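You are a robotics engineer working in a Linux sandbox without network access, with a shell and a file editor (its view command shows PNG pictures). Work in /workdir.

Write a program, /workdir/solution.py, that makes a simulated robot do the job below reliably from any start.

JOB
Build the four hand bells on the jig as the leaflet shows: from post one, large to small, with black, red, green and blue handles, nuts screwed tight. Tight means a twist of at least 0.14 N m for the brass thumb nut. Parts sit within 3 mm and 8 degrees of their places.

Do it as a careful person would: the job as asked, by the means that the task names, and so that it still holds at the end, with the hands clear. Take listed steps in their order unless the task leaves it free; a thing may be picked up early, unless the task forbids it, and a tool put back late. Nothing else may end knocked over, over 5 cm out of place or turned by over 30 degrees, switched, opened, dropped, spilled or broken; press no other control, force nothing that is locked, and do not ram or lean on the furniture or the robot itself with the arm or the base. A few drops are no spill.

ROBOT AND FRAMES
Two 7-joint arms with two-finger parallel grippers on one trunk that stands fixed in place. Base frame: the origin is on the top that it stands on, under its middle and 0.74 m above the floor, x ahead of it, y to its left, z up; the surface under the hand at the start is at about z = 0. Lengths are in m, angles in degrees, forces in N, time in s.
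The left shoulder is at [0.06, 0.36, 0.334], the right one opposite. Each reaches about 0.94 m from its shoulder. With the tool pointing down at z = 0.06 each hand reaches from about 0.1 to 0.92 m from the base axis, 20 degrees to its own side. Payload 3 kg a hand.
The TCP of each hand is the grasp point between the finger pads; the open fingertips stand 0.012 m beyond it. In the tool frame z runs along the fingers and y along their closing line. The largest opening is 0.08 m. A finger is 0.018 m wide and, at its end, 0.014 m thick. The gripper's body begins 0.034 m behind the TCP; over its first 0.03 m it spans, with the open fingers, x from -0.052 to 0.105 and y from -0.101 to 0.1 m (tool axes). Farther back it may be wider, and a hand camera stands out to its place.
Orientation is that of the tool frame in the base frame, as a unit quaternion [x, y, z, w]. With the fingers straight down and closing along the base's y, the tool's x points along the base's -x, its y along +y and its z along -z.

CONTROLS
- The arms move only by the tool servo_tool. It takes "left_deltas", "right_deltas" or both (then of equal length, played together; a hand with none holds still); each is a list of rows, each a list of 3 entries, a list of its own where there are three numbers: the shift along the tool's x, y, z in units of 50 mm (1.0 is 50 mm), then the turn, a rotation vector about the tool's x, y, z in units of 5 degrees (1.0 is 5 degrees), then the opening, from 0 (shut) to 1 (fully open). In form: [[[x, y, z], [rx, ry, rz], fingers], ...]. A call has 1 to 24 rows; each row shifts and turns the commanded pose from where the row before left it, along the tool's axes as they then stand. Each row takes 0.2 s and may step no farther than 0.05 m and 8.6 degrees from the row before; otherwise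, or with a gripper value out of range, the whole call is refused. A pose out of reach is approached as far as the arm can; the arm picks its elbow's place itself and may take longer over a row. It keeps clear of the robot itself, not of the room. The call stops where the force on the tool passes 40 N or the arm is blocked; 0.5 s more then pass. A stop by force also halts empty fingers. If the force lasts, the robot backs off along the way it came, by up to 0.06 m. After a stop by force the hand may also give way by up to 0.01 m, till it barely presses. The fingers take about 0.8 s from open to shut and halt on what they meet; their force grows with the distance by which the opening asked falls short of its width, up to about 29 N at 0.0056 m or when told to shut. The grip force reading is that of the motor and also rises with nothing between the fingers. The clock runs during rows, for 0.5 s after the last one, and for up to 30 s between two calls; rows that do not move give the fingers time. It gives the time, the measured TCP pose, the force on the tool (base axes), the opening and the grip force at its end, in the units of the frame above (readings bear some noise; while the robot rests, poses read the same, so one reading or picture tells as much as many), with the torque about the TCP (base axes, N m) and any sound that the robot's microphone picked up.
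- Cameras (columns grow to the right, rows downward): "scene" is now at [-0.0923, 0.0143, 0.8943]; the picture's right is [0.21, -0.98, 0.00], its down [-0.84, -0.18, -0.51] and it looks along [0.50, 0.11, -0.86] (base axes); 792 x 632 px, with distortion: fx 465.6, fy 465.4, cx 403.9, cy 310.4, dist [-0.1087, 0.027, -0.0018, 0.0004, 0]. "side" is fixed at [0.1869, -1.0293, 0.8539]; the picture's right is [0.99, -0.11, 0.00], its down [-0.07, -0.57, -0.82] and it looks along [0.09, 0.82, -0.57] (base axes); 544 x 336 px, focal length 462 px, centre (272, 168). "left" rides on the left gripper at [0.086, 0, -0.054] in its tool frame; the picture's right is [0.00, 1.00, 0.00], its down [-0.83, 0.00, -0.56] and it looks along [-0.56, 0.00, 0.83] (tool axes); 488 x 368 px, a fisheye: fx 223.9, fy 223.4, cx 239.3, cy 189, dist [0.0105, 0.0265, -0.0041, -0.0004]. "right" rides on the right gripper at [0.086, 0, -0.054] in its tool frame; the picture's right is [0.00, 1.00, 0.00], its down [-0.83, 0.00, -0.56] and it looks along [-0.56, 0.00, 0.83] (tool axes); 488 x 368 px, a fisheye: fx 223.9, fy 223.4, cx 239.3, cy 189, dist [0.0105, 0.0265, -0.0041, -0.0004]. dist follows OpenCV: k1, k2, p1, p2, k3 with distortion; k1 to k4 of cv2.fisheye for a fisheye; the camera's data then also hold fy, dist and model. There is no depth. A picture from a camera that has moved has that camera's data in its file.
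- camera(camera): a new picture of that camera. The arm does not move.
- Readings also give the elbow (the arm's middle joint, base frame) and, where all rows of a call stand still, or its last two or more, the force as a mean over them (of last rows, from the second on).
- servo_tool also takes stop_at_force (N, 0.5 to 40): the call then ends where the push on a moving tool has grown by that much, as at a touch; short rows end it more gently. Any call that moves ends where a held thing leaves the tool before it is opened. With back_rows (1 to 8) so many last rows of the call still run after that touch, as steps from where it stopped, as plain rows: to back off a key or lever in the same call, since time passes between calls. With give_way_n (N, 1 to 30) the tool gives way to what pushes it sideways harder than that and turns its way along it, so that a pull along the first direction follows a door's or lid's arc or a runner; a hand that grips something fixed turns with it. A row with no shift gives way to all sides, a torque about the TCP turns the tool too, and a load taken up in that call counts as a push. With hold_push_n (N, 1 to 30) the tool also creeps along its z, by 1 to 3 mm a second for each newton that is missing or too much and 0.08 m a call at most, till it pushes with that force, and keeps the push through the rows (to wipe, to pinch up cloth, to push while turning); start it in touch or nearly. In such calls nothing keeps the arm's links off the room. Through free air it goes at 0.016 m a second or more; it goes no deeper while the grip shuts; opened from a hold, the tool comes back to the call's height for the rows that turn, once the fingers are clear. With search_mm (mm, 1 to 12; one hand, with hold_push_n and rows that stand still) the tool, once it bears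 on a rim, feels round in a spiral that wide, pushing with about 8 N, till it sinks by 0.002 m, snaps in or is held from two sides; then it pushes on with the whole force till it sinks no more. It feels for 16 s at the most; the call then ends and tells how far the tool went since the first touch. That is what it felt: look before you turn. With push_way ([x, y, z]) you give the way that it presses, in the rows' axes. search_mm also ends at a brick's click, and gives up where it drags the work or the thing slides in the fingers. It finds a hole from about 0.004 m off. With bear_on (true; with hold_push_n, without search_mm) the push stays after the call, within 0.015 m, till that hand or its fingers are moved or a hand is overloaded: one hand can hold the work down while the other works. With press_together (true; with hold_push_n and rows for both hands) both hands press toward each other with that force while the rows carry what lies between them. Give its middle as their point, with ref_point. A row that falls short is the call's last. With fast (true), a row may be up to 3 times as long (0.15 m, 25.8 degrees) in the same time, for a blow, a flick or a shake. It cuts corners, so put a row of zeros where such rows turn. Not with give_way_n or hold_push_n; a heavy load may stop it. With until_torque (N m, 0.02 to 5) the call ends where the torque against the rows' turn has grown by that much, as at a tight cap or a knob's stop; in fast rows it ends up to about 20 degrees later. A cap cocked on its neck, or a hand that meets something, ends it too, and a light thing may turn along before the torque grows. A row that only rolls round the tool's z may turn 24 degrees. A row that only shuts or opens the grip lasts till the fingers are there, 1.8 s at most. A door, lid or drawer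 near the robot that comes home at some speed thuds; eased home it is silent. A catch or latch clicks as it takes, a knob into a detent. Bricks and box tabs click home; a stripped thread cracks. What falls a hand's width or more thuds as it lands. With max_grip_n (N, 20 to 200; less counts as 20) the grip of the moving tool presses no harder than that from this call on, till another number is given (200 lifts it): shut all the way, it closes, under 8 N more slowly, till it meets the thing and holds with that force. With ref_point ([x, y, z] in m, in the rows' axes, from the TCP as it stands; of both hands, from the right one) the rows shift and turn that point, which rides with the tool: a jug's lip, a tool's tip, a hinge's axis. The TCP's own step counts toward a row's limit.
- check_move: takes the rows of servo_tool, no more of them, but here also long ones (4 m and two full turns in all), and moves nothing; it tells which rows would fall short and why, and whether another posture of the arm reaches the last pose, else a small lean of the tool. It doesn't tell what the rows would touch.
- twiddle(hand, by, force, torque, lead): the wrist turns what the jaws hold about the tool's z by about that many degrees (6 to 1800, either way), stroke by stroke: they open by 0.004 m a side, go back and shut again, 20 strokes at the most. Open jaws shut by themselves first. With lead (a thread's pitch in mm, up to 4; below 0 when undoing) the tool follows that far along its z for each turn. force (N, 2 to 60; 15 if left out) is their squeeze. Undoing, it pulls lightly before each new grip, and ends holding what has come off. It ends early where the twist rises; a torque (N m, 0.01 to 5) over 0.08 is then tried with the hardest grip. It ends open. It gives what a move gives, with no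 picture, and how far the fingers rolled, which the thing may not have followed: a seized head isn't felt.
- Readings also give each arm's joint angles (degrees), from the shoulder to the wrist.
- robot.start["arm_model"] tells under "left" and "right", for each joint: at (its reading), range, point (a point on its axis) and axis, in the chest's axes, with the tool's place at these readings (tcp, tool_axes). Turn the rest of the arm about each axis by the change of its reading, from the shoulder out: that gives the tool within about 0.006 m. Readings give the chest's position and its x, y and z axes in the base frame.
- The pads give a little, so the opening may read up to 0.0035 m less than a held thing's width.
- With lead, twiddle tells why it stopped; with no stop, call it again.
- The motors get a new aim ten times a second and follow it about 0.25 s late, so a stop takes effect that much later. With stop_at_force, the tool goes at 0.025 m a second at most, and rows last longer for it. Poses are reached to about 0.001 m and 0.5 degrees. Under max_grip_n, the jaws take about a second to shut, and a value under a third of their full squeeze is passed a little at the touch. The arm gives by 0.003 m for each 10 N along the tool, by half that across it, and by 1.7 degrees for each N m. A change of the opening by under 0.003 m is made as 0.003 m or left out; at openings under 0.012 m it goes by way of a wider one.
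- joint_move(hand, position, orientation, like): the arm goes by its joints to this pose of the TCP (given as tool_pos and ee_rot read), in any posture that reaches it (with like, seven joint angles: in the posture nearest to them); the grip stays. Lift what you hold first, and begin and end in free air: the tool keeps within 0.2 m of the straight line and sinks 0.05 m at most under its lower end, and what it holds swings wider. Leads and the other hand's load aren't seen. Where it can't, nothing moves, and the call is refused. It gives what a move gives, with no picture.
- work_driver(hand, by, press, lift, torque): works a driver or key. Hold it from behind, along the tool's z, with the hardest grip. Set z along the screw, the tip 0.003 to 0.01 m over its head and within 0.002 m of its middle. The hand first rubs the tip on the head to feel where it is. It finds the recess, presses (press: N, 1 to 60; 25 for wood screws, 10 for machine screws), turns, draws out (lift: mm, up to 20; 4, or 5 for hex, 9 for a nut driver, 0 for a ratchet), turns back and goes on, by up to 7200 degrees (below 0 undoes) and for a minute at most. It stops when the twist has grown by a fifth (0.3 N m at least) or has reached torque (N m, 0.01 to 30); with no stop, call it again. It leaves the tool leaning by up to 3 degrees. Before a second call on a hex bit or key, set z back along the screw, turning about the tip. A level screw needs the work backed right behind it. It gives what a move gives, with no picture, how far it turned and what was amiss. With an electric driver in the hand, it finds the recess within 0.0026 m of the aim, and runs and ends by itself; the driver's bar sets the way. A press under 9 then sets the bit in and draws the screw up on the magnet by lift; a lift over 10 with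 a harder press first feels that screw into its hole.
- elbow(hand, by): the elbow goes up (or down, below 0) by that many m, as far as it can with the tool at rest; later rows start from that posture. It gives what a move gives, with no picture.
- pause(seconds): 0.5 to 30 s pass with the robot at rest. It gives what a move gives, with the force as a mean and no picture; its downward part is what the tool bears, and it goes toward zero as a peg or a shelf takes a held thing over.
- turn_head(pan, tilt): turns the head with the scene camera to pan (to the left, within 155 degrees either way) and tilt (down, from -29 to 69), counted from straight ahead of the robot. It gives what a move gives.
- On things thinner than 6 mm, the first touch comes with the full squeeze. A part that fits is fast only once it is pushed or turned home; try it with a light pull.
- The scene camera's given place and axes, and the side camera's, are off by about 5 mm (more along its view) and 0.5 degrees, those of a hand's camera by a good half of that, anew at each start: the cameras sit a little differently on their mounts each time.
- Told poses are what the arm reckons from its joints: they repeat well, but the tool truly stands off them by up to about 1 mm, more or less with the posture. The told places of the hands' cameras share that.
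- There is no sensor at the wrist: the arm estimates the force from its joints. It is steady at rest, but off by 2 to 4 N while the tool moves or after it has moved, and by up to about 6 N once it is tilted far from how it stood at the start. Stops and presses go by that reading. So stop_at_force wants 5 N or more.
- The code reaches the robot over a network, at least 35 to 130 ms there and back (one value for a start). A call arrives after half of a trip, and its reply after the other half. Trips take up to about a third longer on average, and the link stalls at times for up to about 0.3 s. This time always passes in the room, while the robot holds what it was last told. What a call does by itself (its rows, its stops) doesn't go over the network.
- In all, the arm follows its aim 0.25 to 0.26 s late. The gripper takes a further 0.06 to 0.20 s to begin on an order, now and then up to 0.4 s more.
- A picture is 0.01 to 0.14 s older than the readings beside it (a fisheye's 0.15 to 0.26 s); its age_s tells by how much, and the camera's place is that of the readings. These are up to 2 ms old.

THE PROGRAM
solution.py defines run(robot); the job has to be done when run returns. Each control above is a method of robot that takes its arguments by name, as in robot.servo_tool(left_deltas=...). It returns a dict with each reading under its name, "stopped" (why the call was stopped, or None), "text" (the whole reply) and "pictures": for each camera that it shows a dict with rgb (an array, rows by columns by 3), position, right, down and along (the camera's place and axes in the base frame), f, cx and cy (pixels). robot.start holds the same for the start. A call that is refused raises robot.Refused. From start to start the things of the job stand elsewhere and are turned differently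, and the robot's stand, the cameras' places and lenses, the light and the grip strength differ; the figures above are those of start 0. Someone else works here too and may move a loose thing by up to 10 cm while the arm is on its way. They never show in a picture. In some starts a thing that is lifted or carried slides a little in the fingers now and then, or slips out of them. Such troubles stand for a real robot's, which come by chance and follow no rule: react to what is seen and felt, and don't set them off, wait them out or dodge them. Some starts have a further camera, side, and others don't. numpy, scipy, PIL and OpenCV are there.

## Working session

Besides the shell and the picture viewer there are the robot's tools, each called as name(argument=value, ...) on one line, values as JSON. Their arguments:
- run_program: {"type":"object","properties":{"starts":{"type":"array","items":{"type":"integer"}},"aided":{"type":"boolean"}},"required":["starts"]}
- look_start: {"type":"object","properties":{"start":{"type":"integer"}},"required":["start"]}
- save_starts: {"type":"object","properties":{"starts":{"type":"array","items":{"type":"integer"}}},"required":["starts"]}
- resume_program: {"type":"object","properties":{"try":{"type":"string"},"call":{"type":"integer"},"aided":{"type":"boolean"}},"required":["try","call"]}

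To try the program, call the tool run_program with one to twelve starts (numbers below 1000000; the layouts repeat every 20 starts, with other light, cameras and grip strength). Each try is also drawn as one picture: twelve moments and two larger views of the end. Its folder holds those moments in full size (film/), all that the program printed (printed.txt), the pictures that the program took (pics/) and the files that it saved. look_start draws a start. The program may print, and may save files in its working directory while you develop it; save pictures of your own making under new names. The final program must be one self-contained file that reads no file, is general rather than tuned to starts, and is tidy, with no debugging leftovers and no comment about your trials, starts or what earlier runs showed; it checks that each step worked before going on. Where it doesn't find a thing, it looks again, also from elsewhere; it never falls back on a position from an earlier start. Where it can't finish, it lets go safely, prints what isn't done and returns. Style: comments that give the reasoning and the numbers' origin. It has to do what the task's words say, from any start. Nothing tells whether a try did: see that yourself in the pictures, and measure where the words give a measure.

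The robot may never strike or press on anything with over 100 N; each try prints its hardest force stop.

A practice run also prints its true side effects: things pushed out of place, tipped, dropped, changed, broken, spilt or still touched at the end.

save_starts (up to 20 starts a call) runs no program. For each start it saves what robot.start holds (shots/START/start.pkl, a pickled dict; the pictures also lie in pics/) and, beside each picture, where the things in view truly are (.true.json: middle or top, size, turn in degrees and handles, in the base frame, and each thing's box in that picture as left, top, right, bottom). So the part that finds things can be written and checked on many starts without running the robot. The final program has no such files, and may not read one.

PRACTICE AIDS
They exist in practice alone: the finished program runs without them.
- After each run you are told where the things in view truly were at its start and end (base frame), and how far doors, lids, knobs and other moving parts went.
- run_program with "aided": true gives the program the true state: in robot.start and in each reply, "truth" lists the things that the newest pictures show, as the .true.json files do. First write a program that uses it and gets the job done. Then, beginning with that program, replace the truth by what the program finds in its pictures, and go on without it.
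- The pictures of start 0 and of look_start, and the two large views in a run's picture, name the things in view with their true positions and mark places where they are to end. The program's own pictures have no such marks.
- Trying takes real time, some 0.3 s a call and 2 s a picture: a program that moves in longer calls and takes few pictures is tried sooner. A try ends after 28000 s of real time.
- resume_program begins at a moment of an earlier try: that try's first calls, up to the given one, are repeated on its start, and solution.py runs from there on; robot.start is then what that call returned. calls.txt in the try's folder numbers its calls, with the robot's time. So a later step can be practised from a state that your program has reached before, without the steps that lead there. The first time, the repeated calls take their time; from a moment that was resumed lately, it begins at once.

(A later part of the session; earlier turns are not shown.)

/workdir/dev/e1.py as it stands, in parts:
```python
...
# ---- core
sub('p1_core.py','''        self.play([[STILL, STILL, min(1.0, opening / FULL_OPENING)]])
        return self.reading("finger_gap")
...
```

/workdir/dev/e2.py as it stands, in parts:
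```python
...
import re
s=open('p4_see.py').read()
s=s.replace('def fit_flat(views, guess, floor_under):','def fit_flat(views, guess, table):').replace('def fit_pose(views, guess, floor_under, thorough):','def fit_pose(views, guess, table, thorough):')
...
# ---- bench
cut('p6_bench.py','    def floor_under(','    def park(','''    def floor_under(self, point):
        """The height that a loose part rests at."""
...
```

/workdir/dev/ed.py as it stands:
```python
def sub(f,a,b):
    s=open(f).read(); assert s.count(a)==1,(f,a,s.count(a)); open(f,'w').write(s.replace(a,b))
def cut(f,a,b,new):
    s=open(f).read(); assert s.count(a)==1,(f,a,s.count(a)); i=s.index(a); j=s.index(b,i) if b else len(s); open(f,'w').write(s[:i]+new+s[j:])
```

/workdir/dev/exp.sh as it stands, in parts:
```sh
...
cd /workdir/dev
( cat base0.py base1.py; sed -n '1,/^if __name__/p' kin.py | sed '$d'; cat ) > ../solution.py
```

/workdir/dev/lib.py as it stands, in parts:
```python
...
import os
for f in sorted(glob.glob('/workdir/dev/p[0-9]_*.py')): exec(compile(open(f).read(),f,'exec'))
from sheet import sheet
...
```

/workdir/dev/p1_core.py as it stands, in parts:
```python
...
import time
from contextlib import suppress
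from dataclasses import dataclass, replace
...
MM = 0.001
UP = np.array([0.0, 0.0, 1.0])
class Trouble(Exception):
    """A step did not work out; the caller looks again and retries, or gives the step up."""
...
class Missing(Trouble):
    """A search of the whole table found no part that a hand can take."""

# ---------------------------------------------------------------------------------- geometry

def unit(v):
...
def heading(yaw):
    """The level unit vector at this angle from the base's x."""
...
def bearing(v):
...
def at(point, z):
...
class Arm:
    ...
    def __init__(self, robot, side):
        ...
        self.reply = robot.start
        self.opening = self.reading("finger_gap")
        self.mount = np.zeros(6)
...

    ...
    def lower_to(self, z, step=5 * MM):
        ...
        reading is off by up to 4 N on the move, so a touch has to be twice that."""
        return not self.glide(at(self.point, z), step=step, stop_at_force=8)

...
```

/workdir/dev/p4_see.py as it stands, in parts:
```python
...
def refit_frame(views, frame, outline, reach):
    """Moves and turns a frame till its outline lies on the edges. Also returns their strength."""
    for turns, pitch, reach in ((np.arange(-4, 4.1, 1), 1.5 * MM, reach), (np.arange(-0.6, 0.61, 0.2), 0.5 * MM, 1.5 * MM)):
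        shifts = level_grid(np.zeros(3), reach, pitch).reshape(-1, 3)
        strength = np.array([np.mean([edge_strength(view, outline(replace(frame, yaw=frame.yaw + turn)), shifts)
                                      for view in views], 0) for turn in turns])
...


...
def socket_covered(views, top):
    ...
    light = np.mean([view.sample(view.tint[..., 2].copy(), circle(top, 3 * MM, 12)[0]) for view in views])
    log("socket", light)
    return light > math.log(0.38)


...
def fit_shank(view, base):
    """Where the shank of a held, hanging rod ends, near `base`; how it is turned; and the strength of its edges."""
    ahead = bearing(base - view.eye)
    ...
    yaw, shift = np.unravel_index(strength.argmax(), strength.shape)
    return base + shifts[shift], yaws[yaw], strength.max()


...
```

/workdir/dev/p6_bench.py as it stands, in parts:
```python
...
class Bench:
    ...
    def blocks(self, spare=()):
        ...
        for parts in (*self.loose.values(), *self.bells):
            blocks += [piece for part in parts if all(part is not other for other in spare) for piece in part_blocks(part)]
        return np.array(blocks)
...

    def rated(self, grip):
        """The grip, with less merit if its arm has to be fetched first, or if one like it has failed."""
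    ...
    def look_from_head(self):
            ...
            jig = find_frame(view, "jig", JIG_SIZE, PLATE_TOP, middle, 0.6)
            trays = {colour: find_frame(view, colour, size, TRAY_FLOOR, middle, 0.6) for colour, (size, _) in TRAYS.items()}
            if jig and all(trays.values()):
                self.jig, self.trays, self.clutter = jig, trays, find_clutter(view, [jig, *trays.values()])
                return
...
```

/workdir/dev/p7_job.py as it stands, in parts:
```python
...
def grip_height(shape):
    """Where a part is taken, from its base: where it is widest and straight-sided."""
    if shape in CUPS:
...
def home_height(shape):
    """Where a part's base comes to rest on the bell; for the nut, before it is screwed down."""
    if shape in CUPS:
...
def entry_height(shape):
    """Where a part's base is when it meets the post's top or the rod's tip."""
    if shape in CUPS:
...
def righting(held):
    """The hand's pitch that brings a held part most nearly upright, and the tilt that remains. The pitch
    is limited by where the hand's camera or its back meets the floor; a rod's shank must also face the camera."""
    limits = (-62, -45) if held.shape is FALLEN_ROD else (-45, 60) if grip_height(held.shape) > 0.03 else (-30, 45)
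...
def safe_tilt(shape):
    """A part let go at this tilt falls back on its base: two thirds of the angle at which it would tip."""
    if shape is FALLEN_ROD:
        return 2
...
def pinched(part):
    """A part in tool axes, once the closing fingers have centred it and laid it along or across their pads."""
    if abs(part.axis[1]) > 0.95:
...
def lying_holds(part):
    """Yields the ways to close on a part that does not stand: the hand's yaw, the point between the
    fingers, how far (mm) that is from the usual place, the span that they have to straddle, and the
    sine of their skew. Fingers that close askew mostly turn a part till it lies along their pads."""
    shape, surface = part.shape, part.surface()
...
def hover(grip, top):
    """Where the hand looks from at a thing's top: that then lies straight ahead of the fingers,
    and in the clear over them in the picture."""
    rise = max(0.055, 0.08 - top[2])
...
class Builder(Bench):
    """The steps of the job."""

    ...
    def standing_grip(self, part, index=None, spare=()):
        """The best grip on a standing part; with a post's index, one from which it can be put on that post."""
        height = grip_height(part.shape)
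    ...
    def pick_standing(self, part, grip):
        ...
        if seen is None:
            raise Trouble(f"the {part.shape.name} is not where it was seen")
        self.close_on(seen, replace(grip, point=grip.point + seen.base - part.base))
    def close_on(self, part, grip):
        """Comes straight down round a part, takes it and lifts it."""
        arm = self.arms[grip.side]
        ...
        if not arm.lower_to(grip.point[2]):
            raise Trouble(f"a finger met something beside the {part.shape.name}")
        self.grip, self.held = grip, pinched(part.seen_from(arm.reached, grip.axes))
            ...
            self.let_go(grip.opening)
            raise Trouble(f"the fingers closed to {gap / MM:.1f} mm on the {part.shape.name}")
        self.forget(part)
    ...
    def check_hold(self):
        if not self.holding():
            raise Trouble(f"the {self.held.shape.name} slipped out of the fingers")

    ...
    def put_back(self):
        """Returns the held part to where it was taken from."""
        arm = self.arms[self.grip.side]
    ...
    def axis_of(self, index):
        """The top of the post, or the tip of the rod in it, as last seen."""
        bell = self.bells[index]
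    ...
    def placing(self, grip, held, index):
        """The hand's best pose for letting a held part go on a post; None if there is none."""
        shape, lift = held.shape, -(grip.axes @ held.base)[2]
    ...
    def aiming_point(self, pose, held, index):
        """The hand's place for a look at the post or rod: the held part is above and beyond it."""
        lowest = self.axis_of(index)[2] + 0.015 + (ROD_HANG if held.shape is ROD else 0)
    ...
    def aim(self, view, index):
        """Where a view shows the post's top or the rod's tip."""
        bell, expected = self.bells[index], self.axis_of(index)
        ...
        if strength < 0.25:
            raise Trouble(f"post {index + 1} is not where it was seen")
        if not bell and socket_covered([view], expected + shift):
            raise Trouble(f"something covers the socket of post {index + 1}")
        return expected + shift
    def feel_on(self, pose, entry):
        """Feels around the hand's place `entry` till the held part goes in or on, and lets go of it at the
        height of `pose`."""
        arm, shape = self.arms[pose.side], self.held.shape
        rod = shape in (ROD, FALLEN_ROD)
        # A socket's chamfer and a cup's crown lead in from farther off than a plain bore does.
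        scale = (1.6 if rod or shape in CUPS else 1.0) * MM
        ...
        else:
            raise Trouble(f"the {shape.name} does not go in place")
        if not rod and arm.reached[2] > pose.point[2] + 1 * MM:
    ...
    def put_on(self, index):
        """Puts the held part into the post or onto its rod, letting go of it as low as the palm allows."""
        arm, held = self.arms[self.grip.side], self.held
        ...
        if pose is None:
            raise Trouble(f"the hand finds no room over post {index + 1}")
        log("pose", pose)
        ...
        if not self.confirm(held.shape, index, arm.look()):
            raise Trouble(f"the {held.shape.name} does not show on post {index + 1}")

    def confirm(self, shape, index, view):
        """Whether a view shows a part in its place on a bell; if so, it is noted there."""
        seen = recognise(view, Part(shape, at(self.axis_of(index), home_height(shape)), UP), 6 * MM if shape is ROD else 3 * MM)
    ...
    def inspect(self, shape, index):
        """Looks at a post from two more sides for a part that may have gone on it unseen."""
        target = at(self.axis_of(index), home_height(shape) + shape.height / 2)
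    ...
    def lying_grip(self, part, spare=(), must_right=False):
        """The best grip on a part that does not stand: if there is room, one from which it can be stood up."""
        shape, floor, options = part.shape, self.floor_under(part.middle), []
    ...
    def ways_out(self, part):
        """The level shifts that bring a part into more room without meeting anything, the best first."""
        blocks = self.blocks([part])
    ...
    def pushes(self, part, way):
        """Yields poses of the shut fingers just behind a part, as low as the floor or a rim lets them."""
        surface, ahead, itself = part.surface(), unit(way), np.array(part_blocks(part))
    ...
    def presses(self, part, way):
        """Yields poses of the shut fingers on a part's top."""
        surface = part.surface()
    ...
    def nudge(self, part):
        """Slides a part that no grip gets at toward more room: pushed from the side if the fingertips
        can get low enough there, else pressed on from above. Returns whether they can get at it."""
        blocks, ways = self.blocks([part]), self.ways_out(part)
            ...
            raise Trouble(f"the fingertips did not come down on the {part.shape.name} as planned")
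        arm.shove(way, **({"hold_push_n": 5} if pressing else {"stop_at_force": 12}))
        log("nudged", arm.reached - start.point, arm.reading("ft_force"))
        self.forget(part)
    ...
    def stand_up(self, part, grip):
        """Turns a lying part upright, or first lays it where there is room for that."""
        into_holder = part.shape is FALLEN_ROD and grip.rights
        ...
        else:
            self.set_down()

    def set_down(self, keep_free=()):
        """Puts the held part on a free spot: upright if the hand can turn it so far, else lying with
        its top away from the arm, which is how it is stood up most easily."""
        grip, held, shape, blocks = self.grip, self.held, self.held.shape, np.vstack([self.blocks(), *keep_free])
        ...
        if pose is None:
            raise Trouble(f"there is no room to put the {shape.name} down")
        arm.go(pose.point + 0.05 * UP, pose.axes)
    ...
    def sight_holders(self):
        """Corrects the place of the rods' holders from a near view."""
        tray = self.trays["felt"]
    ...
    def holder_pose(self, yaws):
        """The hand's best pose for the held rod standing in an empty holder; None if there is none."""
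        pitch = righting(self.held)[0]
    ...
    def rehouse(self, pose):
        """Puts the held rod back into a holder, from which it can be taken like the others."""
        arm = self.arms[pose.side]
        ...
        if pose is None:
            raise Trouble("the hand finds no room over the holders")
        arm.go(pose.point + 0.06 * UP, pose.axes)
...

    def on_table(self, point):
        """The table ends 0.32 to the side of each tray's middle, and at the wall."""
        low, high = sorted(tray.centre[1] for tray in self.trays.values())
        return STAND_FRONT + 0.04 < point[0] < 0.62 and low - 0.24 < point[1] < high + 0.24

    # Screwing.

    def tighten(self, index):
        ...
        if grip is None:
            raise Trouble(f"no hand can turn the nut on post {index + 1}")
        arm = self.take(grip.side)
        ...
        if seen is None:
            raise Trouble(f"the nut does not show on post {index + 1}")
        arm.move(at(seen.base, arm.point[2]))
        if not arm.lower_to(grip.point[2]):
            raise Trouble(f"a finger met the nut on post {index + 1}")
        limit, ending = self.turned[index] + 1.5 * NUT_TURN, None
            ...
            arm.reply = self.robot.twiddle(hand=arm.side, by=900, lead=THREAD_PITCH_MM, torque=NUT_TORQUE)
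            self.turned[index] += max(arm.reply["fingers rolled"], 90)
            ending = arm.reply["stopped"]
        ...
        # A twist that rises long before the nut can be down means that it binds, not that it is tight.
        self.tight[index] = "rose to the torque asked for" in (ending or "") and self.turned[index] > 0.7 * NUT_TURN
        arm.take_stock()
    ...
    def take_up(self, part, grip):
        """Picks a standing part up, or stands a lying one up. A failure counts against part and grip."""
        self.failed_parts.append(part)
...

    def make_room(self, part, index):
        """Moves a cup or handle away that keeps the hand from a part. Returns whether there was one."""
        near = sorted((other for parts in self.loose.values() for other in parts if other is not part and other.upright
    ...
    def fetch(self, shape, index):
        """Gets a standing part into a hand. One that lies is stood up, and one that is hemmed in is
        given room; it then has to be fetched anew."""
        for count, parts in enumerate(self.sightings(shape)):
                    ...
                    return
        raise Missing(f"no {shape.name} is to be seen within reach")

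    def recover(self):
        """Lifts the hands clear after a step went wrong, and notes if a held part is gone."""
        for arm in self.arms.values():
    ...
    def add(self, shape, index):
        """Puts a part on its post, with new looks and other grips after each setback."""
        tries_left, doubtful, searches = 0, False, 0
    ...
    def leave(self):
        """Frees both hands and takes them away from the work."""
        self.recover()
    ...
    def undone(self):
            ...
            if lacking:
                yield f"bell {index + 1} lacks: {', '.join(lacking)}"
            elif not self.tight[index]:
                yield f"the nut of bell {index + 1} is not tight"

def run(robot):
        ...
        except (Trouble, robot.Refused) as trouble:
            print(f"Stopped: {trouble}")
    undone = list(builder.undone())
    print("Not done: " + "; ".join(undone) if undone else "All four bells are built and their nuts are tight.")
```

```bash
cd /workdir/dev; python - <<'E'
from ed import *
sub('p4_see.py','''    for turns, pitch, reach in ((np.arange(-4, 4.1, 1), 1.5 * MM, reach), (np.arange(-0.6, 0.61, 0.2), 0.5 * MM, 1.5 * MM)):
        shifts = level_grid(np.zeros(3), reach, pitch).reshape(-1, 3)
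''','''    coarse, fine = (np.arange(-4, 4.1, 1), reach, 1.5 * MM), (np.arange(-0.6, 0.61, 0.2), 1.5 * MM, 0.5 * MM)
    for turns, half, pitch in (coarse, fine):
        shifts = level_grid(np.zeros(3), half, pitch).reshape(-1, 3)
''')
sub('p6_bench.py','for part in parts if all(part is not other for other in spare) for piece','for part in parts if part not in spare for piece')
sub('p6_bench.py','''            trays = {colour: find_frame(view, colour, size, TRAY_FLOOR, middle, 0.6) for colour, (size, _) in TRAYS.items()}
''','''            trays = {colour: find_frame(view, colour, size, TRAY_FLOOR, middle, 0.6)
                     for colour, (size, _) in TRAYS.items()}
''')
sub('p6_bench.py','''    def rated(self''','''    def on_table(self, point):
        """Whether a point is well within the table, which ends 0.32 to the side of each tray's middle."""
        low, high = sorted(tray.centre[1] for tray in self.trays.values())
        return STAND_FRONT + 0.04 < point[0] < 0.62 and low - 0.24 < point[1] < high + 0.24

    def rated(self''')
sub('p4_see.py','''    log("socket", light)
''','')
E
rm p7_job.py
cat > p7_fit.py <<'E'
# ------------------------------------------------------------- taking parts and putting them on

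ROD_TIP = POST_TOP + ROD.height
CUP_TOP = 0.075  # every cup hangs by its crown on the rod's collar
NUT_START = 5.5 * MM  # how far a nut slips onto the rod before its thread takes
PALM_ROOM = 0.027  # how far a rod may come up between the fingers; the palm is 0.034 behind the TCP
FLOOR_GAP = 1.5 * MM  # the tool stands up to 1 mm off its told place
PLAY = 0.012  # how much wider than a part the fingers open, where there is room
# Offsets (forward, sideways) in mm to try when a part does not go on. Forward comes first, since
# a picture tells distance less well than direction. A bore finds the rod from about 1.3 mm off.
PECKS = [(0, 0), (1.4, 0), (-1.4, 0), (0.6, 1.3), (-0.6, -1.3), (-0.6, 1.3), (0.6, -1.3),
         (2.9, 0), (-2.9, 0), (2.1, 1.4), (-2.1, -1.4), (-2.1, 1.4), (2.1, -1.4), (0, 0)]
TWISTS = (6, -6, 13, -13)  # a square shank goes into its socket when it is turned right to about 4 degrees


def grip_height(shape):
    """Where a part is taken, from its base: where it is widest and straight-sided."""
    if shape in CUPS:
        return shape.height - 0.014
    return {ROD: 0.059, FALLEN_ROD: 0.045, FERRULE: 0.005, NUT: 0.0055}.get(shape, 0.040)


def home_height(shape):
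    """Where a part's base comes to rest on the bell; for the nut, before it is screwed down."""
    if shape in CUPS:
        return CUP_TOP - shape.height
    return {ROD: POST_TOP, FERRULE: CUP_TOP, NUT: ROD_TIP - NUT_START}.get(shape, CUP_TOP + FERRULE.height)


def entry_height(shape):
    """Where a part's base is when it meets the post's top or the rod's tip."""
    if shape in CUPS:
        return ROD_TIP - shape.height + 3 * MM
    return POST_TOP + SHANK_LENGTH if shape is ROD else ROD_TIP


def feeling_depths(shape):
    """How deep to feel, and from which depth on a part is surely in. A shank can jam in the chamfer, a
    nut stops at its thread, and the others can catch where the rod thickens, 8 to 10 mm down."""
    if shape in (ROD, FALLEN_ROD):
        return SHANK_LENGTH + 0.5 * MM, 8 * MM
    return (NUT_START + 2 * MM, NUT_START - 2 * MM) if shape is NUT else (9 * MM, 7 * MM)


def pinched(part):
    """A part in tool axes, once the closing fingers have centred it and laid it along or across their pads."""
    if abs(part.axis[1]) > 0.95:
        return part.moved([0, -part.middle[1], 0])
    axis, height = unit(part.axis * [1, 0, 1]), -part.base @ part.axis
    return Part(part.shape, (part.base + height * part.axis) * [1, 0, 1] - height * axis, axis)


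def hover(grip, top):
    """Where the hand looks from at a thing's top: that then lies straight ahead of the fingers,
    and in the clear over them in the picture."""
    rise = max(0.055, 0.08 - top[2])
    return top + rise * (UP + math.tan(math.radians(grip.pitch)) * heading(grip.yaw))


class Fitter(Bench):
    """Takes standing parts and puts them on the posts."""

    def __init__(self, robot):
        super().__init__(robot)
        self.grip, self.held = None, None  # the last grip, and the part in it in tool axes

    def standing_grip(self, part, index=None, spare=()):
        """The best grip on a standing part; with a post's index, one from which it can be put on that post."""
        height = grip_height(part.shape)
        width = 2 * part.shape.radius_at(height)
        options = []
        for side, yaw, pitch in product(SHOULDER, range(0, 360, 15), (0, 15, 30, 45, -15)):
            point = part.base + max(height, finger_drop(pitch) + FLOOR_GAP) * UP
            # Beside a rim or a neighbour the fingers open less, or take the part off their middle (mm).
            for play, shift in ((12, 0), (6, 0), (8, 3), (8, -3)):
                options.append(Grip(side, point + shift * MM * heading(yaw), yaw, pitch, width, width + play * MM,
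                                    merit=play - 4 * abs(shift) - 0.4 * abs(pitch)))
        blocks = self.blocks([part, *spare])

        def workable(grip):
            above = hover(grip, part.top)
            sight = np.linspace(part.top, above + grip.axes @ CAMERA_IN_TOOL, 20)
            return (clearance(sight[1:], blocks) > 4 * MM and best_of([replace(grip, point=above)], blocks)
                    and (index is None or self.placing(grip, part.seen_from(grip.point, grip.axes), index)))

        return best_of(map(self.rated, options), blocks, workable)

    def pick_standing(self, part, grip):
        """Looks at a standing part once more from just above it, and takes it."""
        arm = self.take(grip.side)
        arm.opening = grip.opening
        arm.go(hover(grip, part.top), grip.axes)
        log("hover", grip)
        seen = recognise(arm.look(), part, 6 * MM)
        if seen is None:
            raise Trouble(f"the {part.shape.name} is not where it was seen")
        self.close_on(seen, replace(grip, point=grip.point + seen.base - part.base))

    def close_on(self, part, grip):
        """Comes straight down round a part, takes it and lifts it."""
        arm = self.arms[grip.side]
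        arm.set_fingers(grip.opening)
        arm.move(at(grip.point, arm.point[2]))
        arm.move(at(grip.point, part.hoops()[..., 2].max() + finger_drop(grip.pitch) + 5 * MM))
        if not arm.lower_to(grip.point[2]):
            raise Trouble(f"a finger met something beside the {part.shape.name}")
        self.grip, self.held = grip, pinched(part.seen_from(arm.reached, grip.axes))
        gap = arm.squeeze(grip.width)
        log("gap", part, gap, grip)
        if gap > grip.width + 2.5 * MM and not part.upright:
            # It has stayed askew, which will do for laying it down elsewhere.
            self.grip, self.held = replace(grip, width=gap), part.seen_from(arm.reached, grip.axes)
        # The pads give, so the gap may read 3.5 mm short.
        if not -3.5 * MM < gap - self.grip.width < 2.5 * MM:
            self.let_go(grip.opening)
            raise Trouble(f"the fingers closed to {gap / MM:.1f} mm on the {part.shape.name}")
        self.forget(part)
        arm.rise()
        self.check_hold()

    def holding(self):
        return self.arms[self.grip.side].reading("finger_gap") > max(self.grip.width - 5 * MM, 2 * MM)

    def check_hold(self):
        if not self.holding():
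            raise Trouble(f"the {self.held.shape.name} slipped out of the fingers")

    def let_go(self, opening=None):
        self.arms[self.grip.side].set_fingers(opening or self.grip.width + PLAY)
        self.held = None

    def put_back(self):
        """Returns the held part to where it was taken from."""
        arm = self.arms[self.grip.side]
        arm.go(self.grip.point + (0.06 + ROD_HANG) * UP, self.grip.axes)
        arm.lower_to(self.grip.point[2])
        self.note(self.held.carried(self.grip.point, self.grip.axes))
        self.let_go()
        arm.rise()

    def axis_of(self, index):
        """The top of the post, or the tip of the rod in it, as last seen."""
        bell = self.bells[index]
        return at(bell[0].base, ROD_TIP) if bell else post_top(self.jig, index)

    def placing(self, grip, held, index):
        """The hand's best pose for letting a held part go on a post; None if there is none."""
        if held.shape is ROD:
            # The rod's square shank stands square to its tray, and has to be square to the jig.
            z, yaws = POST_TOP, grip.yaw + self.jig.yaw - self.trays["felt"].yaw + np.arange(0, 360, 90)
        else:
            z, yaws = max(home_height(held.shape), ROD_TIP - PALM_ROOM + (grip.axes @ held.base)[2]), range(0, 360, 15)
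        # Looking across the jig, the camera has the plain table behind the rod.
        options = [replace(grip, point=at(self.axis_of(index), z) - hand_axes(yaw, grip.pitch) @ held.base, yaw=yaw,
                           opening=grip.width + PLAY, merit=15 * abs(math.sin(math.radians(yaw - self.jig.yaw))))
                   for yaw in yaws]
        return best_of(map(self.rated, options), self.blocks(self.bells[index]),
                       lambda pose: reach_merit(replace(pose, point=self.aiming_point(pose, held, index))) > -math.inf)

    def aiming_point(self, pose, held, index):
        """The hand's place for a look at the post or rod: the held part is above and beyond it."""
        above = self.axis_of(index) + (0.015 + (ROD_HANG if held.shape is ROD else 0)) * UP
        return above + (held.shape.radius + 0.012) * heading(pose.yaw) - pose.axes @ held.base

    def aim(self, view, index):
        """Where a view shows the post's top or the rod's tip."""
        bell, expected = self.bells[index], self.axis_of(index)
        if bell:
            shift, strength = fit_tip(view, bell, expected)
        else:
            shift, strength = fit_shift([(view, post_outline(self.jig, index))], 6 * MM)
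        log("aim", index, expected, shift, strength)
        if strength < 0.25:
            raise Trouble(f"post {index + 1} is not where it was seen")
        if not bell and socket_covered([view], expected + shift):
            raise Trouble(f"something covers the socket of post {index + 1}")
        return expected + shift

    def feel_on(self, pose, entry):
        """Feels around the hand's place `entry` till the held part goes in or on, and lets go of it at the
        height of `pose`."""
        arm, shape = self.arms[pose.side], self.held.shape
        rod = shape in (ROD, FALLEN_ROD)
        # A socket's chamfer and a cup's crown lead in from farther off than a plain bore does.
        scale = (1.6 if rod or shape in CUPS else 1.0) * MM
        depth, enough = feeling_depths(shape)
        tries = [(*offset, 0) for offset in PECKS]
        tries[3:3] = [(0, 0, twist) for twist in TWISTS if rod]
        meets, above = entry[2], 8 * MM + rod * (ROD_HANG - SHANK_LENGTH)
        arm.move(at(entry, arm.point[2]))
        for forward, sideways, twist in tries:
            axes = hand_axes(pose.yaw + twist, pose.pitch)
            offset = scale * (forward * heading(pose.yaw) + sideways * heading(pose.yaw + 90))
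            arm.centre_on(at(entry + offset + (pose.axes - axes) @ self.held.base, meets + above), axes)
            arm.lower_to(meets - depth, step=2 * MM)
            self.check_hold()
            log("peck", forward, sideways, twist, (arm.reached - entry), arm.reading("finger_gap"))
            if arm.reached[2] < meets - enough:
                break
            # A part that has slid down in the fingers meets the rod early. A rod's clapper does so too.
            meets = meets if rod else max(meets, arm.reached[2])
            arm.move(at(arm.point, meets + above))
        else:
            raise Trouble(f"the {shape.name} does not go in place")
        if not rod and arm.reached[2] > pose.point[2] + 1 * MM:
            arm.lower_to(pose.point[2] - 0.5 * MM)
        log("down", arm.reached - pose.point)
        self.let_go()

    def put_on(self, index):
        """Puts the held part into the post or onto its rod, letting go of it as low as the palm allows."""
        arm, held = self.arms[self.grip.side], self.held
        pose = self.placing(self.grip, held, index)
        if pose is None:
            raise Trouble(f"the hand finds no room over post {index + 1}")
        log("pose", pose)
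        with noting_failure(self.failed_grips, pose):
            arm.go(self.aiming_point(pose, held, index), pose.axes)
            self.check_hold()
            target = self.aim(arm.look(), index)
            self.feel_on(pose, at(target, entry_height(held.shape)) - pose.axes @ held.base)
        above = hover(pose, at(target, ROD_TIP + (NUT.height if held.shape is NUT else 0)))
        arm.move(at(arm.point, above[2]))
        arm.move(above)
        if not self.confirm(held.shape, index, arm.look()):
            raise Trouble(f"the {held.shape.name} does not show on post {index + 1}")

    def confirm(self, shape, index, view):
        """Whether a view shows a part in its place on a bell; if so, it is noted there."""
        expected = Part(shape, at(self.axis_of(index), home_height(shape)), UP)
        seen = recognise(view, expected, 6 * MM if shape is ROD else 3 * MM)
        if seen:
            self.bells[index].append(seen)
        return seen is not None

    def inspect(self, shape, index):
        """Looks at a post from two more sides for a part that may have gone on it unseen."""
        target = at(self.axis_of(index), home_height(shape) + shape.height / 2)
        views = self.views_of(target, 0.17, [(self.jig.yaw + turn, 25) for turn in (90, -90)])
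        return any(self.confirm(shape, index, view) for view in views)
E
cat > p8_right.py <<'E'
# ---------------------------------------------------- parts that lie, lean or are hemmed in

PAD_REACH = 7 * MM  # the pads end 9.4 mm beyond the TCP, and have to pass a round part's widest line


def righting(held):
    """The hand's pitch that brings a held part most nearly upright, and the tilt that remains. The pitch
    is limited by where the hand's camera or its back meets the floor; a rod's shank must also face the camera."""
    limits = (-62, -45) if held.shape is FALLEN_ROD else (-45, 60) if grip_height(held.shape) > 0.03 else (-30, 45)
    pitch = np.clip(math.degrees(math.atan2(held.axis[0], -held.axis[2])), *limits)
    return pitch, held.carried(np.zeros(3), hand_axes(0, pitch)).tilt


def safe_tilt(shape):
    """A part let go at this tilt falls back on its base: two thirds of the angle at which it would tip.
    The slender handle gets less, and a rod has to go straight into a holder."""
    if shape is FALLEN_ROD:
        return 2
    return 6 if shape in HANDLES else 2 / 3 * math.degrees(math.atan2(shape.profile[0, 1], 0.45 * shape.height))


def lying_holds(part):
    """Yields the ways to close on a part that does not stand: the hand's yaw, the point between the
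    fingers, how far (mm) that is from the usual place, the span that they have to straddle, and the
    sine of their skew. Fingers that close askew mostly turn a part till it lies along their pads."""
    shape, surface, usual = part.shape, part.surface(), grip_height(part.shape)
    rod = shape is FALLEN_ROD
    for turn, off_mark in product(range(0, 360, 15), (0, -10, -19, 10, 20, 30) if rod else (0,)):
        yaw = bearing(part.axis) + turn
        across = heading(yaw + 90)
        skew = abs(part.axis @ across)
        height = usual + off_mark * MM if rod else np.interp(skew, (0.2, 1), (usual, shape.height / 2))
        centre = part.base + height * part.axis
        between = (surface - centre)[abs((surface - centre) @ heading(yaw)) < FINGER_HALF_WIDTH + 1 * MM] @ across
        yield yaw, centre + (between.min() + between.max()) / 2 * across, off_mark, np.ptp(between), skew


def lying_grips(part, floor, side):
    """Yields an arm's grips on a part that does not stand. Those from which it can be stood up have the most merit."""
    shape = part.shape
    thickness = 2 * shape.radius_at(grip_height(shape))
    for yaw, centre, off_mark, span, skew in lying_holds(part):
        square = skew < 0.2
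        width = thickness if square else min(thickness, shape.height)
        for pitch, extra in product((45, 35, 25, 12, 0, -12, -22, -30) if square else (0, 20, 40, -20), (0, 5, 10)):
            # The hand draws back along its fingers till they clear the floor, or (by some extra mm) a rim as well.
            axes, too_low = hand_axes(yaw, pitch), max(0, floor + FLOOR_GAP + finger_drop(pitch) - centre[2])
            back = too_low / math.cos(math.radians(pitch)) + extra * MM
            if extra and back > PAD_REACH:
                continue
            point = centre - back * axes[:, 2]
            tilt = righting(pinched(part.seen_from(point, axes)))[1]
            rights = square and tilt <= safe_tilt(shape) and off_mark > -15
            # A grip across the part or from end to end is surer than one in between.
            awkward = 4 * back / MM + abs(pitch) + 20 * skew + 120 * skew * math.sqrt(max(0, 1 - skew ** 2))
            merit = (200 - 2 * tilt - 100 * skew - 8 * extra if rights else -awkward) - abs(off_mark)
            for play, shift in ((12, 0), (7, 0), (20, 0), (8, 3), (8, -3)):
                if span + play * MM <= FULL_OPENING:
                    yield Grip(side, point + shift * MM * heading(yaw), yaw, pitch, width, span + play * MM,
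                               merit - abs(play - 12) - 3 * abs(shift), rights)


def pushes(part, floor, way):
    """Yields poses of the shut fingers just behind a part, as low as the floor or a rim lets them."""
    surface, ahead, itself = part.surface(), unit(way), np.array(part_blocks(part))
    crest = surface[:, 2].max()
    lows = [low + FLOOR_GAP for low in (floor, RIM_TOP, PLATE_TOP) if low + 7 * MM < crest]
    for side, turn, pitch, low in product(SHOULDER, range(0, 360, 90), (0, 15, 30, 45, -15), lows):
        axes = hand_axes(bearing(way) + turn, pitch)
        point = at(part.middle - FINGERTIP * axes[:, 2], low + finger_drop(pitch))
        fingers = point + finger_points(0, 0) @ axes.T
        point -= ((fingers[fingers[:, 2] < crest] @ ahead).max() - (surface @ ahead).min() + 3 * MM) * ahead
        if clearance(point + HAND_BODY @ axes.T, itself) > 4 * MM:
            # Side by side, the two fingers make a broader face than the back of one.
            merit = -8 * low / MM - abs(pitch) - 10 * (turn % 180 > 0)
            yield Grip(side, point, bearing(way) + turn, pitch, 0, 0, merit)


def presses(part):
    """Yields poses of the shut fingers on a part's top."""
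    surface = part.surface()
    crest = surface[surface[:, 2] > surface[:, 2].max() - 0.3 * MM].mean(0)
    for side, yaw, pitch in product(SHOULDER, range(0, 360, 15), (0, 15, 30)):
        # Pitched fingers press with the edge of their tips.
        point = crest - hand_axes(yaw, pitch) @ [-FINGER_HALF_WIDTH * (pitch > 0), 0, FINGERTIP]
        for shift, turn in [(0, 0), *product((3, 6), (90, 270) if pitch else range(0, 360, 90))]:
            yield Grip(side, point + shift * MM * heading(yaw + turn), yaw, pitch, 0, 0, -2 * pitch - 3 * shift)


class Righter(Fitter):
    """Gets parts to where they stand free."""

    def lying_grip(self, part, spare=(), must_right=False):
        """The best grip on a part that does not stand: if there is room, one from which it can be stood up."""
        # Only the nearer arm reaches the rods' holders.
        sides = [nearer_side(self.trays["felt"].centre)] if part.shape is FALLEN_ROD else SHOULDER
        options = [self.rated(grip) for side in sides for grip in lying_grips(part, self.floor_under(part.middle), side)
                   if grip.rights or not must_right]
        itself = np.array(part_blocks(part))

        def passes(grip):
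            hand = np.vstack([HAND_BODY, finger_points(grip.opening, grip.opening)])
            return clearance(grip.point + hand @ grip.axes.T, itself) > 1.5 * MM

        return best_of(options, self.blocks([part, *spare]), passes)

    def stand_up(self, part, grip):
        """Turns a lying part upright, or first lays it where there is room for that."""
        into_holder = part.shape is FALLEN_ROD and grip.rights
        if into_holder:
            self.sight_holders()
        self.take(grip.side).go(grip.point + 0.07 * UP, grip.axes)
        self.close_on(part, grip)
        if into_holder and (pose := self.holder_pose(range(0, 360, 15))):
            self.rehouse(pose)
        else:
            self.set_down()

    def free_spots(self, blocks):
        """Some places on the floor for the held part, each with its merit."""
        shape, shoulder = self.held.shape, SHOULDER[self.grip.side]
        home = self.trays[tray_of(shape)].centre

        def merit(spot):
            room = min(clearance(spot[None], blocks) - shape.radius, 0.035) + elbow_room(spot, blocks)
            # An arm works most freely from 0.4 to 0.7 from its shoulder.
            return 2000 * (room - 0.1 * apart(spot, home) - 0.3 * max(0, abs(apart(spot, shoulder) - 0.55) - 0.15))

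        spots = []
        for spot in sorted(level_grid(home, 0.36, 0.015).reshape(-1, 3), key=merit, reverse=True):
            if self.on_table(spot) and self.is_open(spot) and all(apart(spot, other) > 0.025 for other in spots):
                spots.append(at(spot, self.floor_under(spot)))
        return [(spot, merit(spot)) for spot in spots[:24]]

    def set_down(self, keep_free=()):
        """Puts the held part on a free spot: upright if the hand can turn it so far, else lying with
        its top away from the arm, which is how it is stood up most easily."""
        grip, held, shape = self.grip, self.held, self.held.shape
        arm, blocks = self.arms[grip.side], np.vstack([self.blocks(), *keep_free])
        tilts = {pitch: held.carried(np.zeros(3), hand_axes(0, pitch)).tilt for pitch in range(-50, 66, 5)}
        upright = [pitch for pitch in tilts if tilts[pitch] <= safe_tilt(shape) and shape is not FALLEN_ROD]
        at_rest = 90 + math.degrees(shape.dip)
        flat = min(range(-45, 46, 5), key=lambda pitch: abs(tilts[pitch] - at_rest) + 0.1 * abs(pitch))
        options = []
        for (spot, merit), yaw, pitch in product(self.free_spots(blocks), range(0, 360, 20), [flat, *upright]):
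            part = held.carried(np.zeros(3), hand_axes(yaw, pitch))
            off_line = abs(wrap(bearing(part.axis) - bearing(spot - SHOULDER[grip.side])))
            lift = max(-part.hoops()[..., 2].min(), finger_drop(pitch) + 0.5 * MM) + 0.5 * MM
            options.append(replace(grip, point=spot + lift * UP - at(part.middle, 0), yaw=yaw, pitch=pitch,
                                   opening=grip.width + PLAY,
                                   merit=merit + (300 - 3 * part.tilt if pitch in upright else -off_line)))

        def leads_on(pose):
            part = held.carried(pose.point, pose.axes)
            return (clearance(part.hoops().reshape(-1, 3), blocks) > 3 * MM
                    and (pose.pitch in upright or self.lying_grip(part, must_right=True)))

        pose = best_of(map(self.rated, options), blocks, leads_on)
        log("set_down", pose, held.carried(pose.point, pose.axes) if pose else None)
        if pose is None:
            raise Trouble(f"there is no room to put the {shape.name} down")
        with noting_failure(self.failed_grips, pose):
            arm.go(pose.point + 0.05 * UP, pose.axes)
        self.check_hold()
        arm.lower_to(pose.point[2], step=3 * MM)
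        self.let_go()
        self.note(held.carried(pose.point, pose.axes))
        arm.move(arm.point + 0.06 * UP)

    def sight_holders(self):
        """Corrects the place of the rods' holders from a near view."""
        tray = self.trays["felt"]
        middle = tray.point(HOLDERS[0][0], 0, HOLDER_TOP)
        for view in self.views_of(middle, 0.18, [(bearing(middle - SHOULDER[nearer_side(middle)]), 0)]):
            self.trays["felt"] = refit_frame([view], tray, holders_outline, 4.5 * MM)[0]

    def holder_pose(self, yaws):
        """The hand's best pose for the held rod standing in an empty holder; None if there is none."""
        pitch = righting(self.held)[0]
        tops = [self.trays["felt"].point(*place, HOLDER_TOP) for place in HOLDERS]
        empty = [top for top in tops if all(apart(top, other.base) > 0.01 for other in self.loose["felt"])]
        options = [replace(self.grip, point=top - SHANK_LENGTH * UP - hand_axes(yaw, pitch) @ self.held.base,
                           yaw=yaw, pitch=pitch, merit=0.0) for top, yaw in product(empty, yaws)]
        return best_of(map(self.rated, options), self.blocks())

    def rehouse(self, pose):
        """Puts the held rod back into a holder, from which it can be taken like the others."""
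        arm = self.arms[pose.side]
        arm.go(at(pose.point, 0.2), pose.axes)
        self.check_hold()
        expected = self.held.carried(arm.reached, pose.axes).base
        base, yaw = fit_shank(arm.look(), expected)
        log("shank", pose, base - expected, yaw)
        self.held = self.held.moved(pose.axes.T @ (base - expected))
        pose = self.holder_pose(pose.yaw + self.trays["felt"].yaw - yaw + np.arange(0, 360, 90))
        log("pose", pose)
        if pose is None:
            raise Trouble("the hand finds no room over the holders")
        with noting_failure(self.failed_grips, pose):
            arm.go(pose.point + 0.06 * UP, pose.axes)
            self.feel_on(pose, pose.point + SHANK_LENGTH * UP)
        arm.rise()

    def ways_out(self, part):
        """The level shifts that bring a part into more room without meeting anything, the best first."""
        blocks = self.blocks([part])
        footprint = part.hoops().reshape(-1, 3) * [1, 1, 0] + (self.floor_under(part.middle) + 2 * MM) * UP
        now, gains = min(0, clearance(footprint, blocks)), []
        for length, yaw in product((0.02, 0.03, 0.04), range(0, 360, 15)):
            way = length * heading(yaw)
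            rooms = [clearance(footprint + share * way, blocks) for share in np.linspace(0.1, 1, 10)]
            if min(rooms) > now - 0.5 * MM and rooms[-1] > now and self.on_table(part.middle + way):
                gains.append((way, rooms[-1] + elbow_room(part.middle + way, blocks)))
        return [way for way, _ in sorted(gains, key=score_of, reverse=True)]

    def nudge(self, part):
        """Slides a part that no grip gets at toward more room: pushed from the side if the fingertips
        can get low enough there, else pressed on from above. Returns whether they can get at it."""
        blocks, ways = self.blocks([part]), self.ways_out(part)
        for pressing, way in [*product([False], ways), *product([True], ways[:3])]:
            poses = presses(part) if pressing else pushes(part, self.floor_under(part.middle), way)
            start = best_of(map(self.rated, poses), blocks, lambda pose: all(
                best_of([replace(pose, point=pose.point + share * way)], blocks) for share in (0.35, 0.7, 1)))
            if start:
                break
        else:
            return False
        log("nudge", part, way, pressing, start)
        arm = self.take(start.side)
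        arm.opening = 0
        self.failed_grips.append(start)  # if another nudge is needed here, this one was no good
        arm.go(start.point + 0.06 * UP, start.axes)
        touched = not arm.lower_to(start.point[2] - 4 * MM * pressing, step=3 * MM)
        if touched != pressing:
            raise Trouble(f"the fingertips did not come down by the {part.shape.name} as planned")
        # The parts weigh under a newton, so either force is ample and still gentle.
        arm.shove(way, **({"hold_push_n": 5} if pressing else {"stop_at_force": 12}))
        log("nudged", arm.reached - start.point, arm.reading("ft_force"))
        self.forget(part)
        self.note(part.moved(way))
        arm.shove(0.02 * UP)
        return True

    def grip_on(self, part, index, spare=()):
        return self.standing_grip(part, index, spare) if part.upright else self.lying_grip(part, spare)

    def take_up(self, part, grip):
        """Picks a standing part up, or stands a lying one up. A failure counts against part and grip."""
        with noting_failure(self.failed_parts, part), noting_failure(self.failed_grips, grip):
            (self.pick_standing if part.upright else self.stand_up)(part, grip)

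    def make_room(self, part, index):
        """Moves a cup or handle away that keeps the hand from a part. Returns whether there was one."""
        near = sorted((other for parts in self.loose.values() for other in parts
                       if other is not part and other.upright and other.shape in CUPS + HANDLES
                       and apart(other.middle, part.middle) < 0.16),
                      key=lambda other: apart(other.middle, part.middle))
        if not near or not self.grip_on(part, index, near):
            return False
        for other in sorted(near, key=lambda other: not self.grip_on(part, index, [other])):
            if grip := self.standing_grip(other):
                log("make_room", other, grip)
                self.take_up(other, grip)
                self.set_down([block(part.middle, 0.03, 0.11)])  # out of the palm's way, which reaches 0.103
                return True
        return False
E
cat > p9_job.py <<'E'
# ------------------------------------------------------------------------------------- the job

# The leaflet's steps in order, each for posts one to four.
LEAFLET = [[ROD] * 4, CUPS, [FERRULE] * 4, HANDLES, [NUT] * 4]
THREAD_PITCH_MM = 0.8  # the rod is 5 mm thick, with the standard thread
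NUT_TURN = 2160  # a nut bears on the handle after six turns
NUT_TORQUE = 0.2  # N m; well over the 0.14 asked for, and under what makes the pads slip


class Builder(Righter):
    """The steps of the job."""

    def __init__(self, robot):
        super().__init__(robot)
        self.turned, self.tight = [0] * 4, [False] * 4  # how far each nut has been turned, and to what end

    def turning_grip(self, index):
        """A grip from straight above on the nut on a rod. A stroke of twiddle rolls the hand by up to 90
        degrees each way, and by less where the robot is in its own way; the more, the better."""
        point, width = self.bells[index][-1].base + 0.011 * UP, 2 * NUT.radius
        options = [self.rated(Grip(side, point, yaw, 0, width, width + PLAY))
                   for side, yaw in product(SHOULDER, range(0, 360, 15))]
        blocks = self.blocks(self.bells[index])
        for sweep in (90, 60, 40, 20, 0):
            grip = best_of(options, blocks, lambda grip: all(
                best_of([replace(grip, yaw=grip.yaw + turn)], blocks) for turn in range(-sweep, sweep + 1, 10)))
            if grip:
                return grip
        raise Trouble(f"no hand can turn the nut on post {index + 1}")

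    def tighten(self, index, grip):
        """Screws the nut on a rod down on the handle."""
        arm, nut = self.take(grip.side), self.bells[index][-1]
        arm.opening = grip.opening
        arm.go(hover(grip, nut.top), grip.axes)
        log("hover", grip)
        seen = recognise(arm.look(), nut, 4 * MM)
        if seen is None:
            raise Trouble(f"the nut does not show on post {index + 1}")
        arm.move(at(seen.base, arm.point[2]))
        if not arm.lower_to(grip.point[2]):
            raise Trouble(f"a finger met the nut on post {index + 1}")
        limit, ending = self.turned[index] + 1.5 * NUT_TURN, None
        while self.turned[index] < limit and not ending:
            arm.reply = self.robot.twiddle(hand=arm.side, by=900, lead=THREAD_PITCH_MM, torque=NUT_TORQUE)
            self.turned[index] += arm.reply["fingers rolled"]
            ending = arm.reply["stopped"] or (arm.reply["fingers rolled"] < 10 and "the hand does not turn")
            log("twiddle", index, self.turned[index], arm.reached, arm.reading("torque"), arm.reading("finger_gap"))
        # A twist that rises long before the nut can be down means that it binds, not that it is tight.
        self.tight[index] = "rose to the torque asked for" in str(ending) and self.turned[index] > 0.7 * NUT_TURN
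        arm.take_stock()
        arm.set_fingers(grip.opening)
        arm.move(axes=grip.axes)  # the way up is known to be free at this yaw
        arm.rise()
        if not self.tight[index]:
            raise Trouble(f"the nut on post {index + 1} did not get tight: {ending or 'it goes on turning'}")

    def screw_down(self, index):
        for _ in range(4):
            try:
                grip = self.turning_grip(index)
                with noting_failure(self.failed_grips, grip):
                    self.tighten(index, grip)
            except Trouble as trouble:
                self.recover(trouble)
            if self.tight[index]:
                return

    def fetch(self, shape, index):
        """Gets a standing part into a hand. One that lies is stood up, and one that is hemmed in is
        given room; it then has to be fetched anew."""
        for count, parts in enumerate(self.sightings(shape)):
            hemmed_in = []
            log("sighted", count, *parts)
            for part in sorted(parts, key=lambda part: (self.failures_at(part), not part.upright)):
                if self.failures_at(part) >= 5:
                    continue
                plain = part.shape is ROD or (count == 0 and part.upright and not self.failures_at(part))
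                seen = part if plain else self.look_closely(part)
                if seen is None:
                    self.failed_parts += [part] * 3  # a likeness that fails twice is passed over from then on
                    continue
                grip = self.grip_on(seen, index)
                log("chosen", seen, grip)
                if grip:
                    return self.take_up(seen, grip)
                hemmed_in.append(seen)
            for part in hemmed_in:
                self.failed_parts.append(part)
                if self.make_room(part, index) or (part.shape is not ROD and self.nudge(part)):
                    return
        raise Missing(f"no {shape.name} is to be seen within reach")

    def recover(self, trouble=None):
        """Lifts the hands clear after a step went wrong, and notes if a held part is gone."""
        if trouble:
            print(f"Setback: {trouble}")
        for arm in self.arms.values():
            with suppress(Trouble):
                arm.rise()
        if self.held and not self.holding():
            self.lost_at[self.held.shape.name] = at(self.arms[self.grip.side].point, 0)
            self.held = None

    def add(self, shape, index):
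        """Puts a part on its post, with new looks and other grips after each setback."""
        tries_left, doubtful, searches = 0, False, 0
        for _ in range(24):
            try:
                if self.held and tries_left:
                    tries_left -= 1
                    return self.put_on(index)
                if self.held:
                    self.put_back()
                if doubtful and self.inspect(shape, index):
                    return
                tries_left, doubtful = 0, False
                self.fetch(shape, index)
                tries_left = 3
            except Trouble as trouble:
                self.recover(trouble)
                # A part that left the fingers over its post may have gone on it.
                doubtful |= any(apart(arm.point, self.axis_of(index)) < 0.08 for arm in self.arms.values())
                searches += isinstance(trouble, Missing)
                if searches == 2:
                    break
        if self.held:
            self.put_back()

    def build(self):
        """Finds the fixtures, then follows the leaflet. A bell that lacks a part gets no further ones."""
        self.look_from_head()
        for colour in TRAYS:
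            self.calibrate(colour)
        self.read_jig()
        for step, shapes in enumerate(LEAFLET):
            for index, shape in enumerate(shapes):
                if len(self.bells[index]) == step:
                    self.add(shape, index)
                if len(self.bells[index]) == len(LEAFLET):
                    self.screw_down(index)

    def leave(self):
        """Frees both hands and takes them away from the work."""
        self.recover()
        if self.held:
            self.put_back()
        for arm in self.arms.values():
            self.park(arm)

    def undone(self):
        """Yields what is still to do, in words."""
        for index, bell in enumerate(self.bells):
            lacking = [shapes[index].name for shapes in LEAFLET[len(bell):]]
            if lacking:
                yield f"bell {index + 1} lacks: {', '.join(lacking)}"
            elif not self.tight[index]:
                yield f"the nut of bell {index + 1} is not tight"


def run(robot):
    builder = Builder(robot)
    for stage in (builder.build, builder.leave):
        try:
            stage()
        except (Trouble, robot.Refused) as trouble:
            print(f"Stopped: {trouble}")
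    undone = list(builder.undone())
    print("Not done: " + "; ".join(undone) if undone else "All four bells are built and their nuts are tight.")
E
python - <<'E'
from ed import *
sub('p1_core.py','from contextlib import suppress','from contextlib import contextmanager, suppress')
sub('p1_core.py','''# ---------------------------------------------------------------------------------- geometry
''','''@contextmanager
def noting_failure(failures, thing):
    """Adds a thing to a list if the steps inside run into trouble."""
    try:
        yield
    except Trouble:
        failures.append(thing)
        raise


# ---------------------------------------------------------------------------------- geometry
''')
sub('p4_see.py','''    """Where the shank of a held, hanging rod ends, near `base`; how it is turned; and the strength of its edges."""''','''    """Where the shank of a held, hanging rod ends, near `base`, and how it is turned."""''')
sub('p4_see.py','return base + shifts[shift], yaws[yaw], strength.max()','return base + shifts[shift], yaws[yaw]')
E
cat > mk.sh <<'E'
#!/bin/bash
# usage: mk.sh [extra files]  -> builds ../solution.py from p[0-9]_*.py and the extras; with none, the log lines are stripped
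cd /workdir/dev
python - "$@" <<'P'
import sys,glob,re
text="\n\n\n".join(open(f).read().strip("\n") for f in sorted(glob.glob('p[0-9]_*.py'))+sys.argv[1:])+"\n"
if len(sys.argv)==1:
    text=re.sub(r'(?m)^ *log\(.*\n','',text)
    # section rules of one width
    text=re.sub(r'(?m)^# -{5,} (.*)$',lambda m:"# "+"-"*(117-len(m[1]))+" "+m[1],text)
open('../solution.py','w').write(text)
P
python -m py_compile ../solution.py
E
./mk.sh; awk 'length>120{print NR": "$0}' ../solution.py; wc ../solution.py; grep -n "log(" ../solution.py
cat > lint.py <<'E'
import ast,builtins,sys,symtable,re
src=open('/workdir/solution.py').read();t=ast.parse(src)
top=symtable.symtable(src,'s','exec');G={s.get_name() for s in top.get_symbols() if s.is_assigned() or s.is_imported() or s.is_namespace()}
used=set()
def walk(tb):
    for s in tb.get_symbols():
        if s.is_referenced() and (s.is_global() or tb is top):
            used.add(s.get_name())
            if s.get_name() not in G and not hasattr(builtins,s.get_name()): print('undefined',tb.get_name(),s.get_name())
        if tb.get_type()=='function' and s.is_local() and not s.is_referenced() and s.get_name() not in('_','self'):
            def inner(c): return any((x.get_name()==s.get_name() and x.is_free()) for x in c.get_symbols()) or any(inner(d) for d in c.get_children())
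            if not any(inner(c) for c in tb.get_children()): print('unused local',tb.get_name(),s.get_name())
    for c in tb.get_children(): walk(c)
walk(top);print('unused globals',G-used)
attrs={n.attr for n in ast.walk(t) if isinstance(n,ast.Attribute)}
print('unused methods',[f.name for c in t.body if isinstance(c,ast.ClassDef) for f in c.body if isinstance(f,ast.FunctionDef) and f.name not in attrs and f.name[:2]!='__'])
defs={f.name for c in t.body if isinstance(c,ast.ClassDef) for f in c.body if isinstance(f,ast.FunctionDef)}|{n.attr for n in ast.walk(t) if isinstance(n,ast.Attribute) and isinstance(n.ctx,ast.Store)}|{f.target.id for c in t.body if isinstance(c,ast.ClassDef) for f in c.body if isinstance(f,ast.AnnAssign)}
print('unknown self attrs',{n.attr for n in ast.walk(t) if isinstance(n,ast.Attribute) and isinstance(n.value,ast.Name) and n.value.id in('self','arm','grip','pose','part','view','builder') and n.attr not in defs})
E
python lint.py
```

```text
  2154  14109 110354 ../solution.py
207:        logs = np.log(cv2.GaussianBlur(self.rgb, (0, 0), 0.7) + 8)
1025:    return light > math.log(0.38)
unused local genexpr .0
unused local slopes light
unused local slopes smooth
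unused local genexpr .0
unused local rectangle centre
unused local rectangle yaw
unused local rectangle length
unused local rectangle width
unused local genexpr .0
unused local genexpr .0
unused local genexpr .0
unused local genexpr .0
unused local genexpr .0
unused local genexpr .0
unused local genexpr .0
unused local genexpr .0
undefined top self
unused local hoops ring
unused local genexpr .0
unused local genexpr .0
unused local genexpr .0
unused local genexpr .0
unused local genexpr .0
unused local refit_frame views
unused local refit_frame outline
unused local digit_contrast light
unused local light along
unused local find_tray size
unused local find_tray around
unused local find_tray rough
unused local genexpr .0
unused local floor_showing frame
unused local floor_showing spots
unused local genexpr .0
unused local __init__ grid
unused local genexpr .0
unused local fit_lying floor
unused local fit_pose side
unused local genexpr .0
unused local genexpr .0
unused local genexpr .0
unused local genexpr .0
unused local fit_cups views
unused local fit_cups table
unused local fit_cups spot
unused local genexpr .0
unused local genexpr other
unused local genexpr .0
unused local genexpr .0
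unused local socket_covered top
unused local find_rods views
unused local find_rods tray
unused local rim_blocks top
unused local rim_blocks length
unused local rim_blocks width
unused local genexpr .0
unused local genexpr .0
unused local box_points spacing
unused local genexpr .0
unused local finger_points width
unused local finger_points opening
unused local genexpr .0
unused local lambda grip
unused local blocks spare
unused local genexpr .0
unused local genexpr .0
unused local genexpr .0
unused local genexpr .0
unused local overview distance
unused local overview radial
unused local read_jig distance
unused local stock placed
unused local forget part
unused local strays known
unused local genexpr .0
unused local sightings low
unused local sightings high
unused local genexpr .0
unused local genexpr .0
unused local placing z
unused local genexpr .0
unused local lying_grip must_right
unused local genexpr .0
unused local holder_pose pitch
unused local genexpr .0
unused local genexpr .0
unused local genexpr .0
unused local turning_grip point
unused local turning_grip width
unused local genexpr .0
unused local genexpr .0
unused globals {'run', 'cup_shape', 'HANDLE_PROFILE'}
unused methods []
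unknown self attrs set()
```

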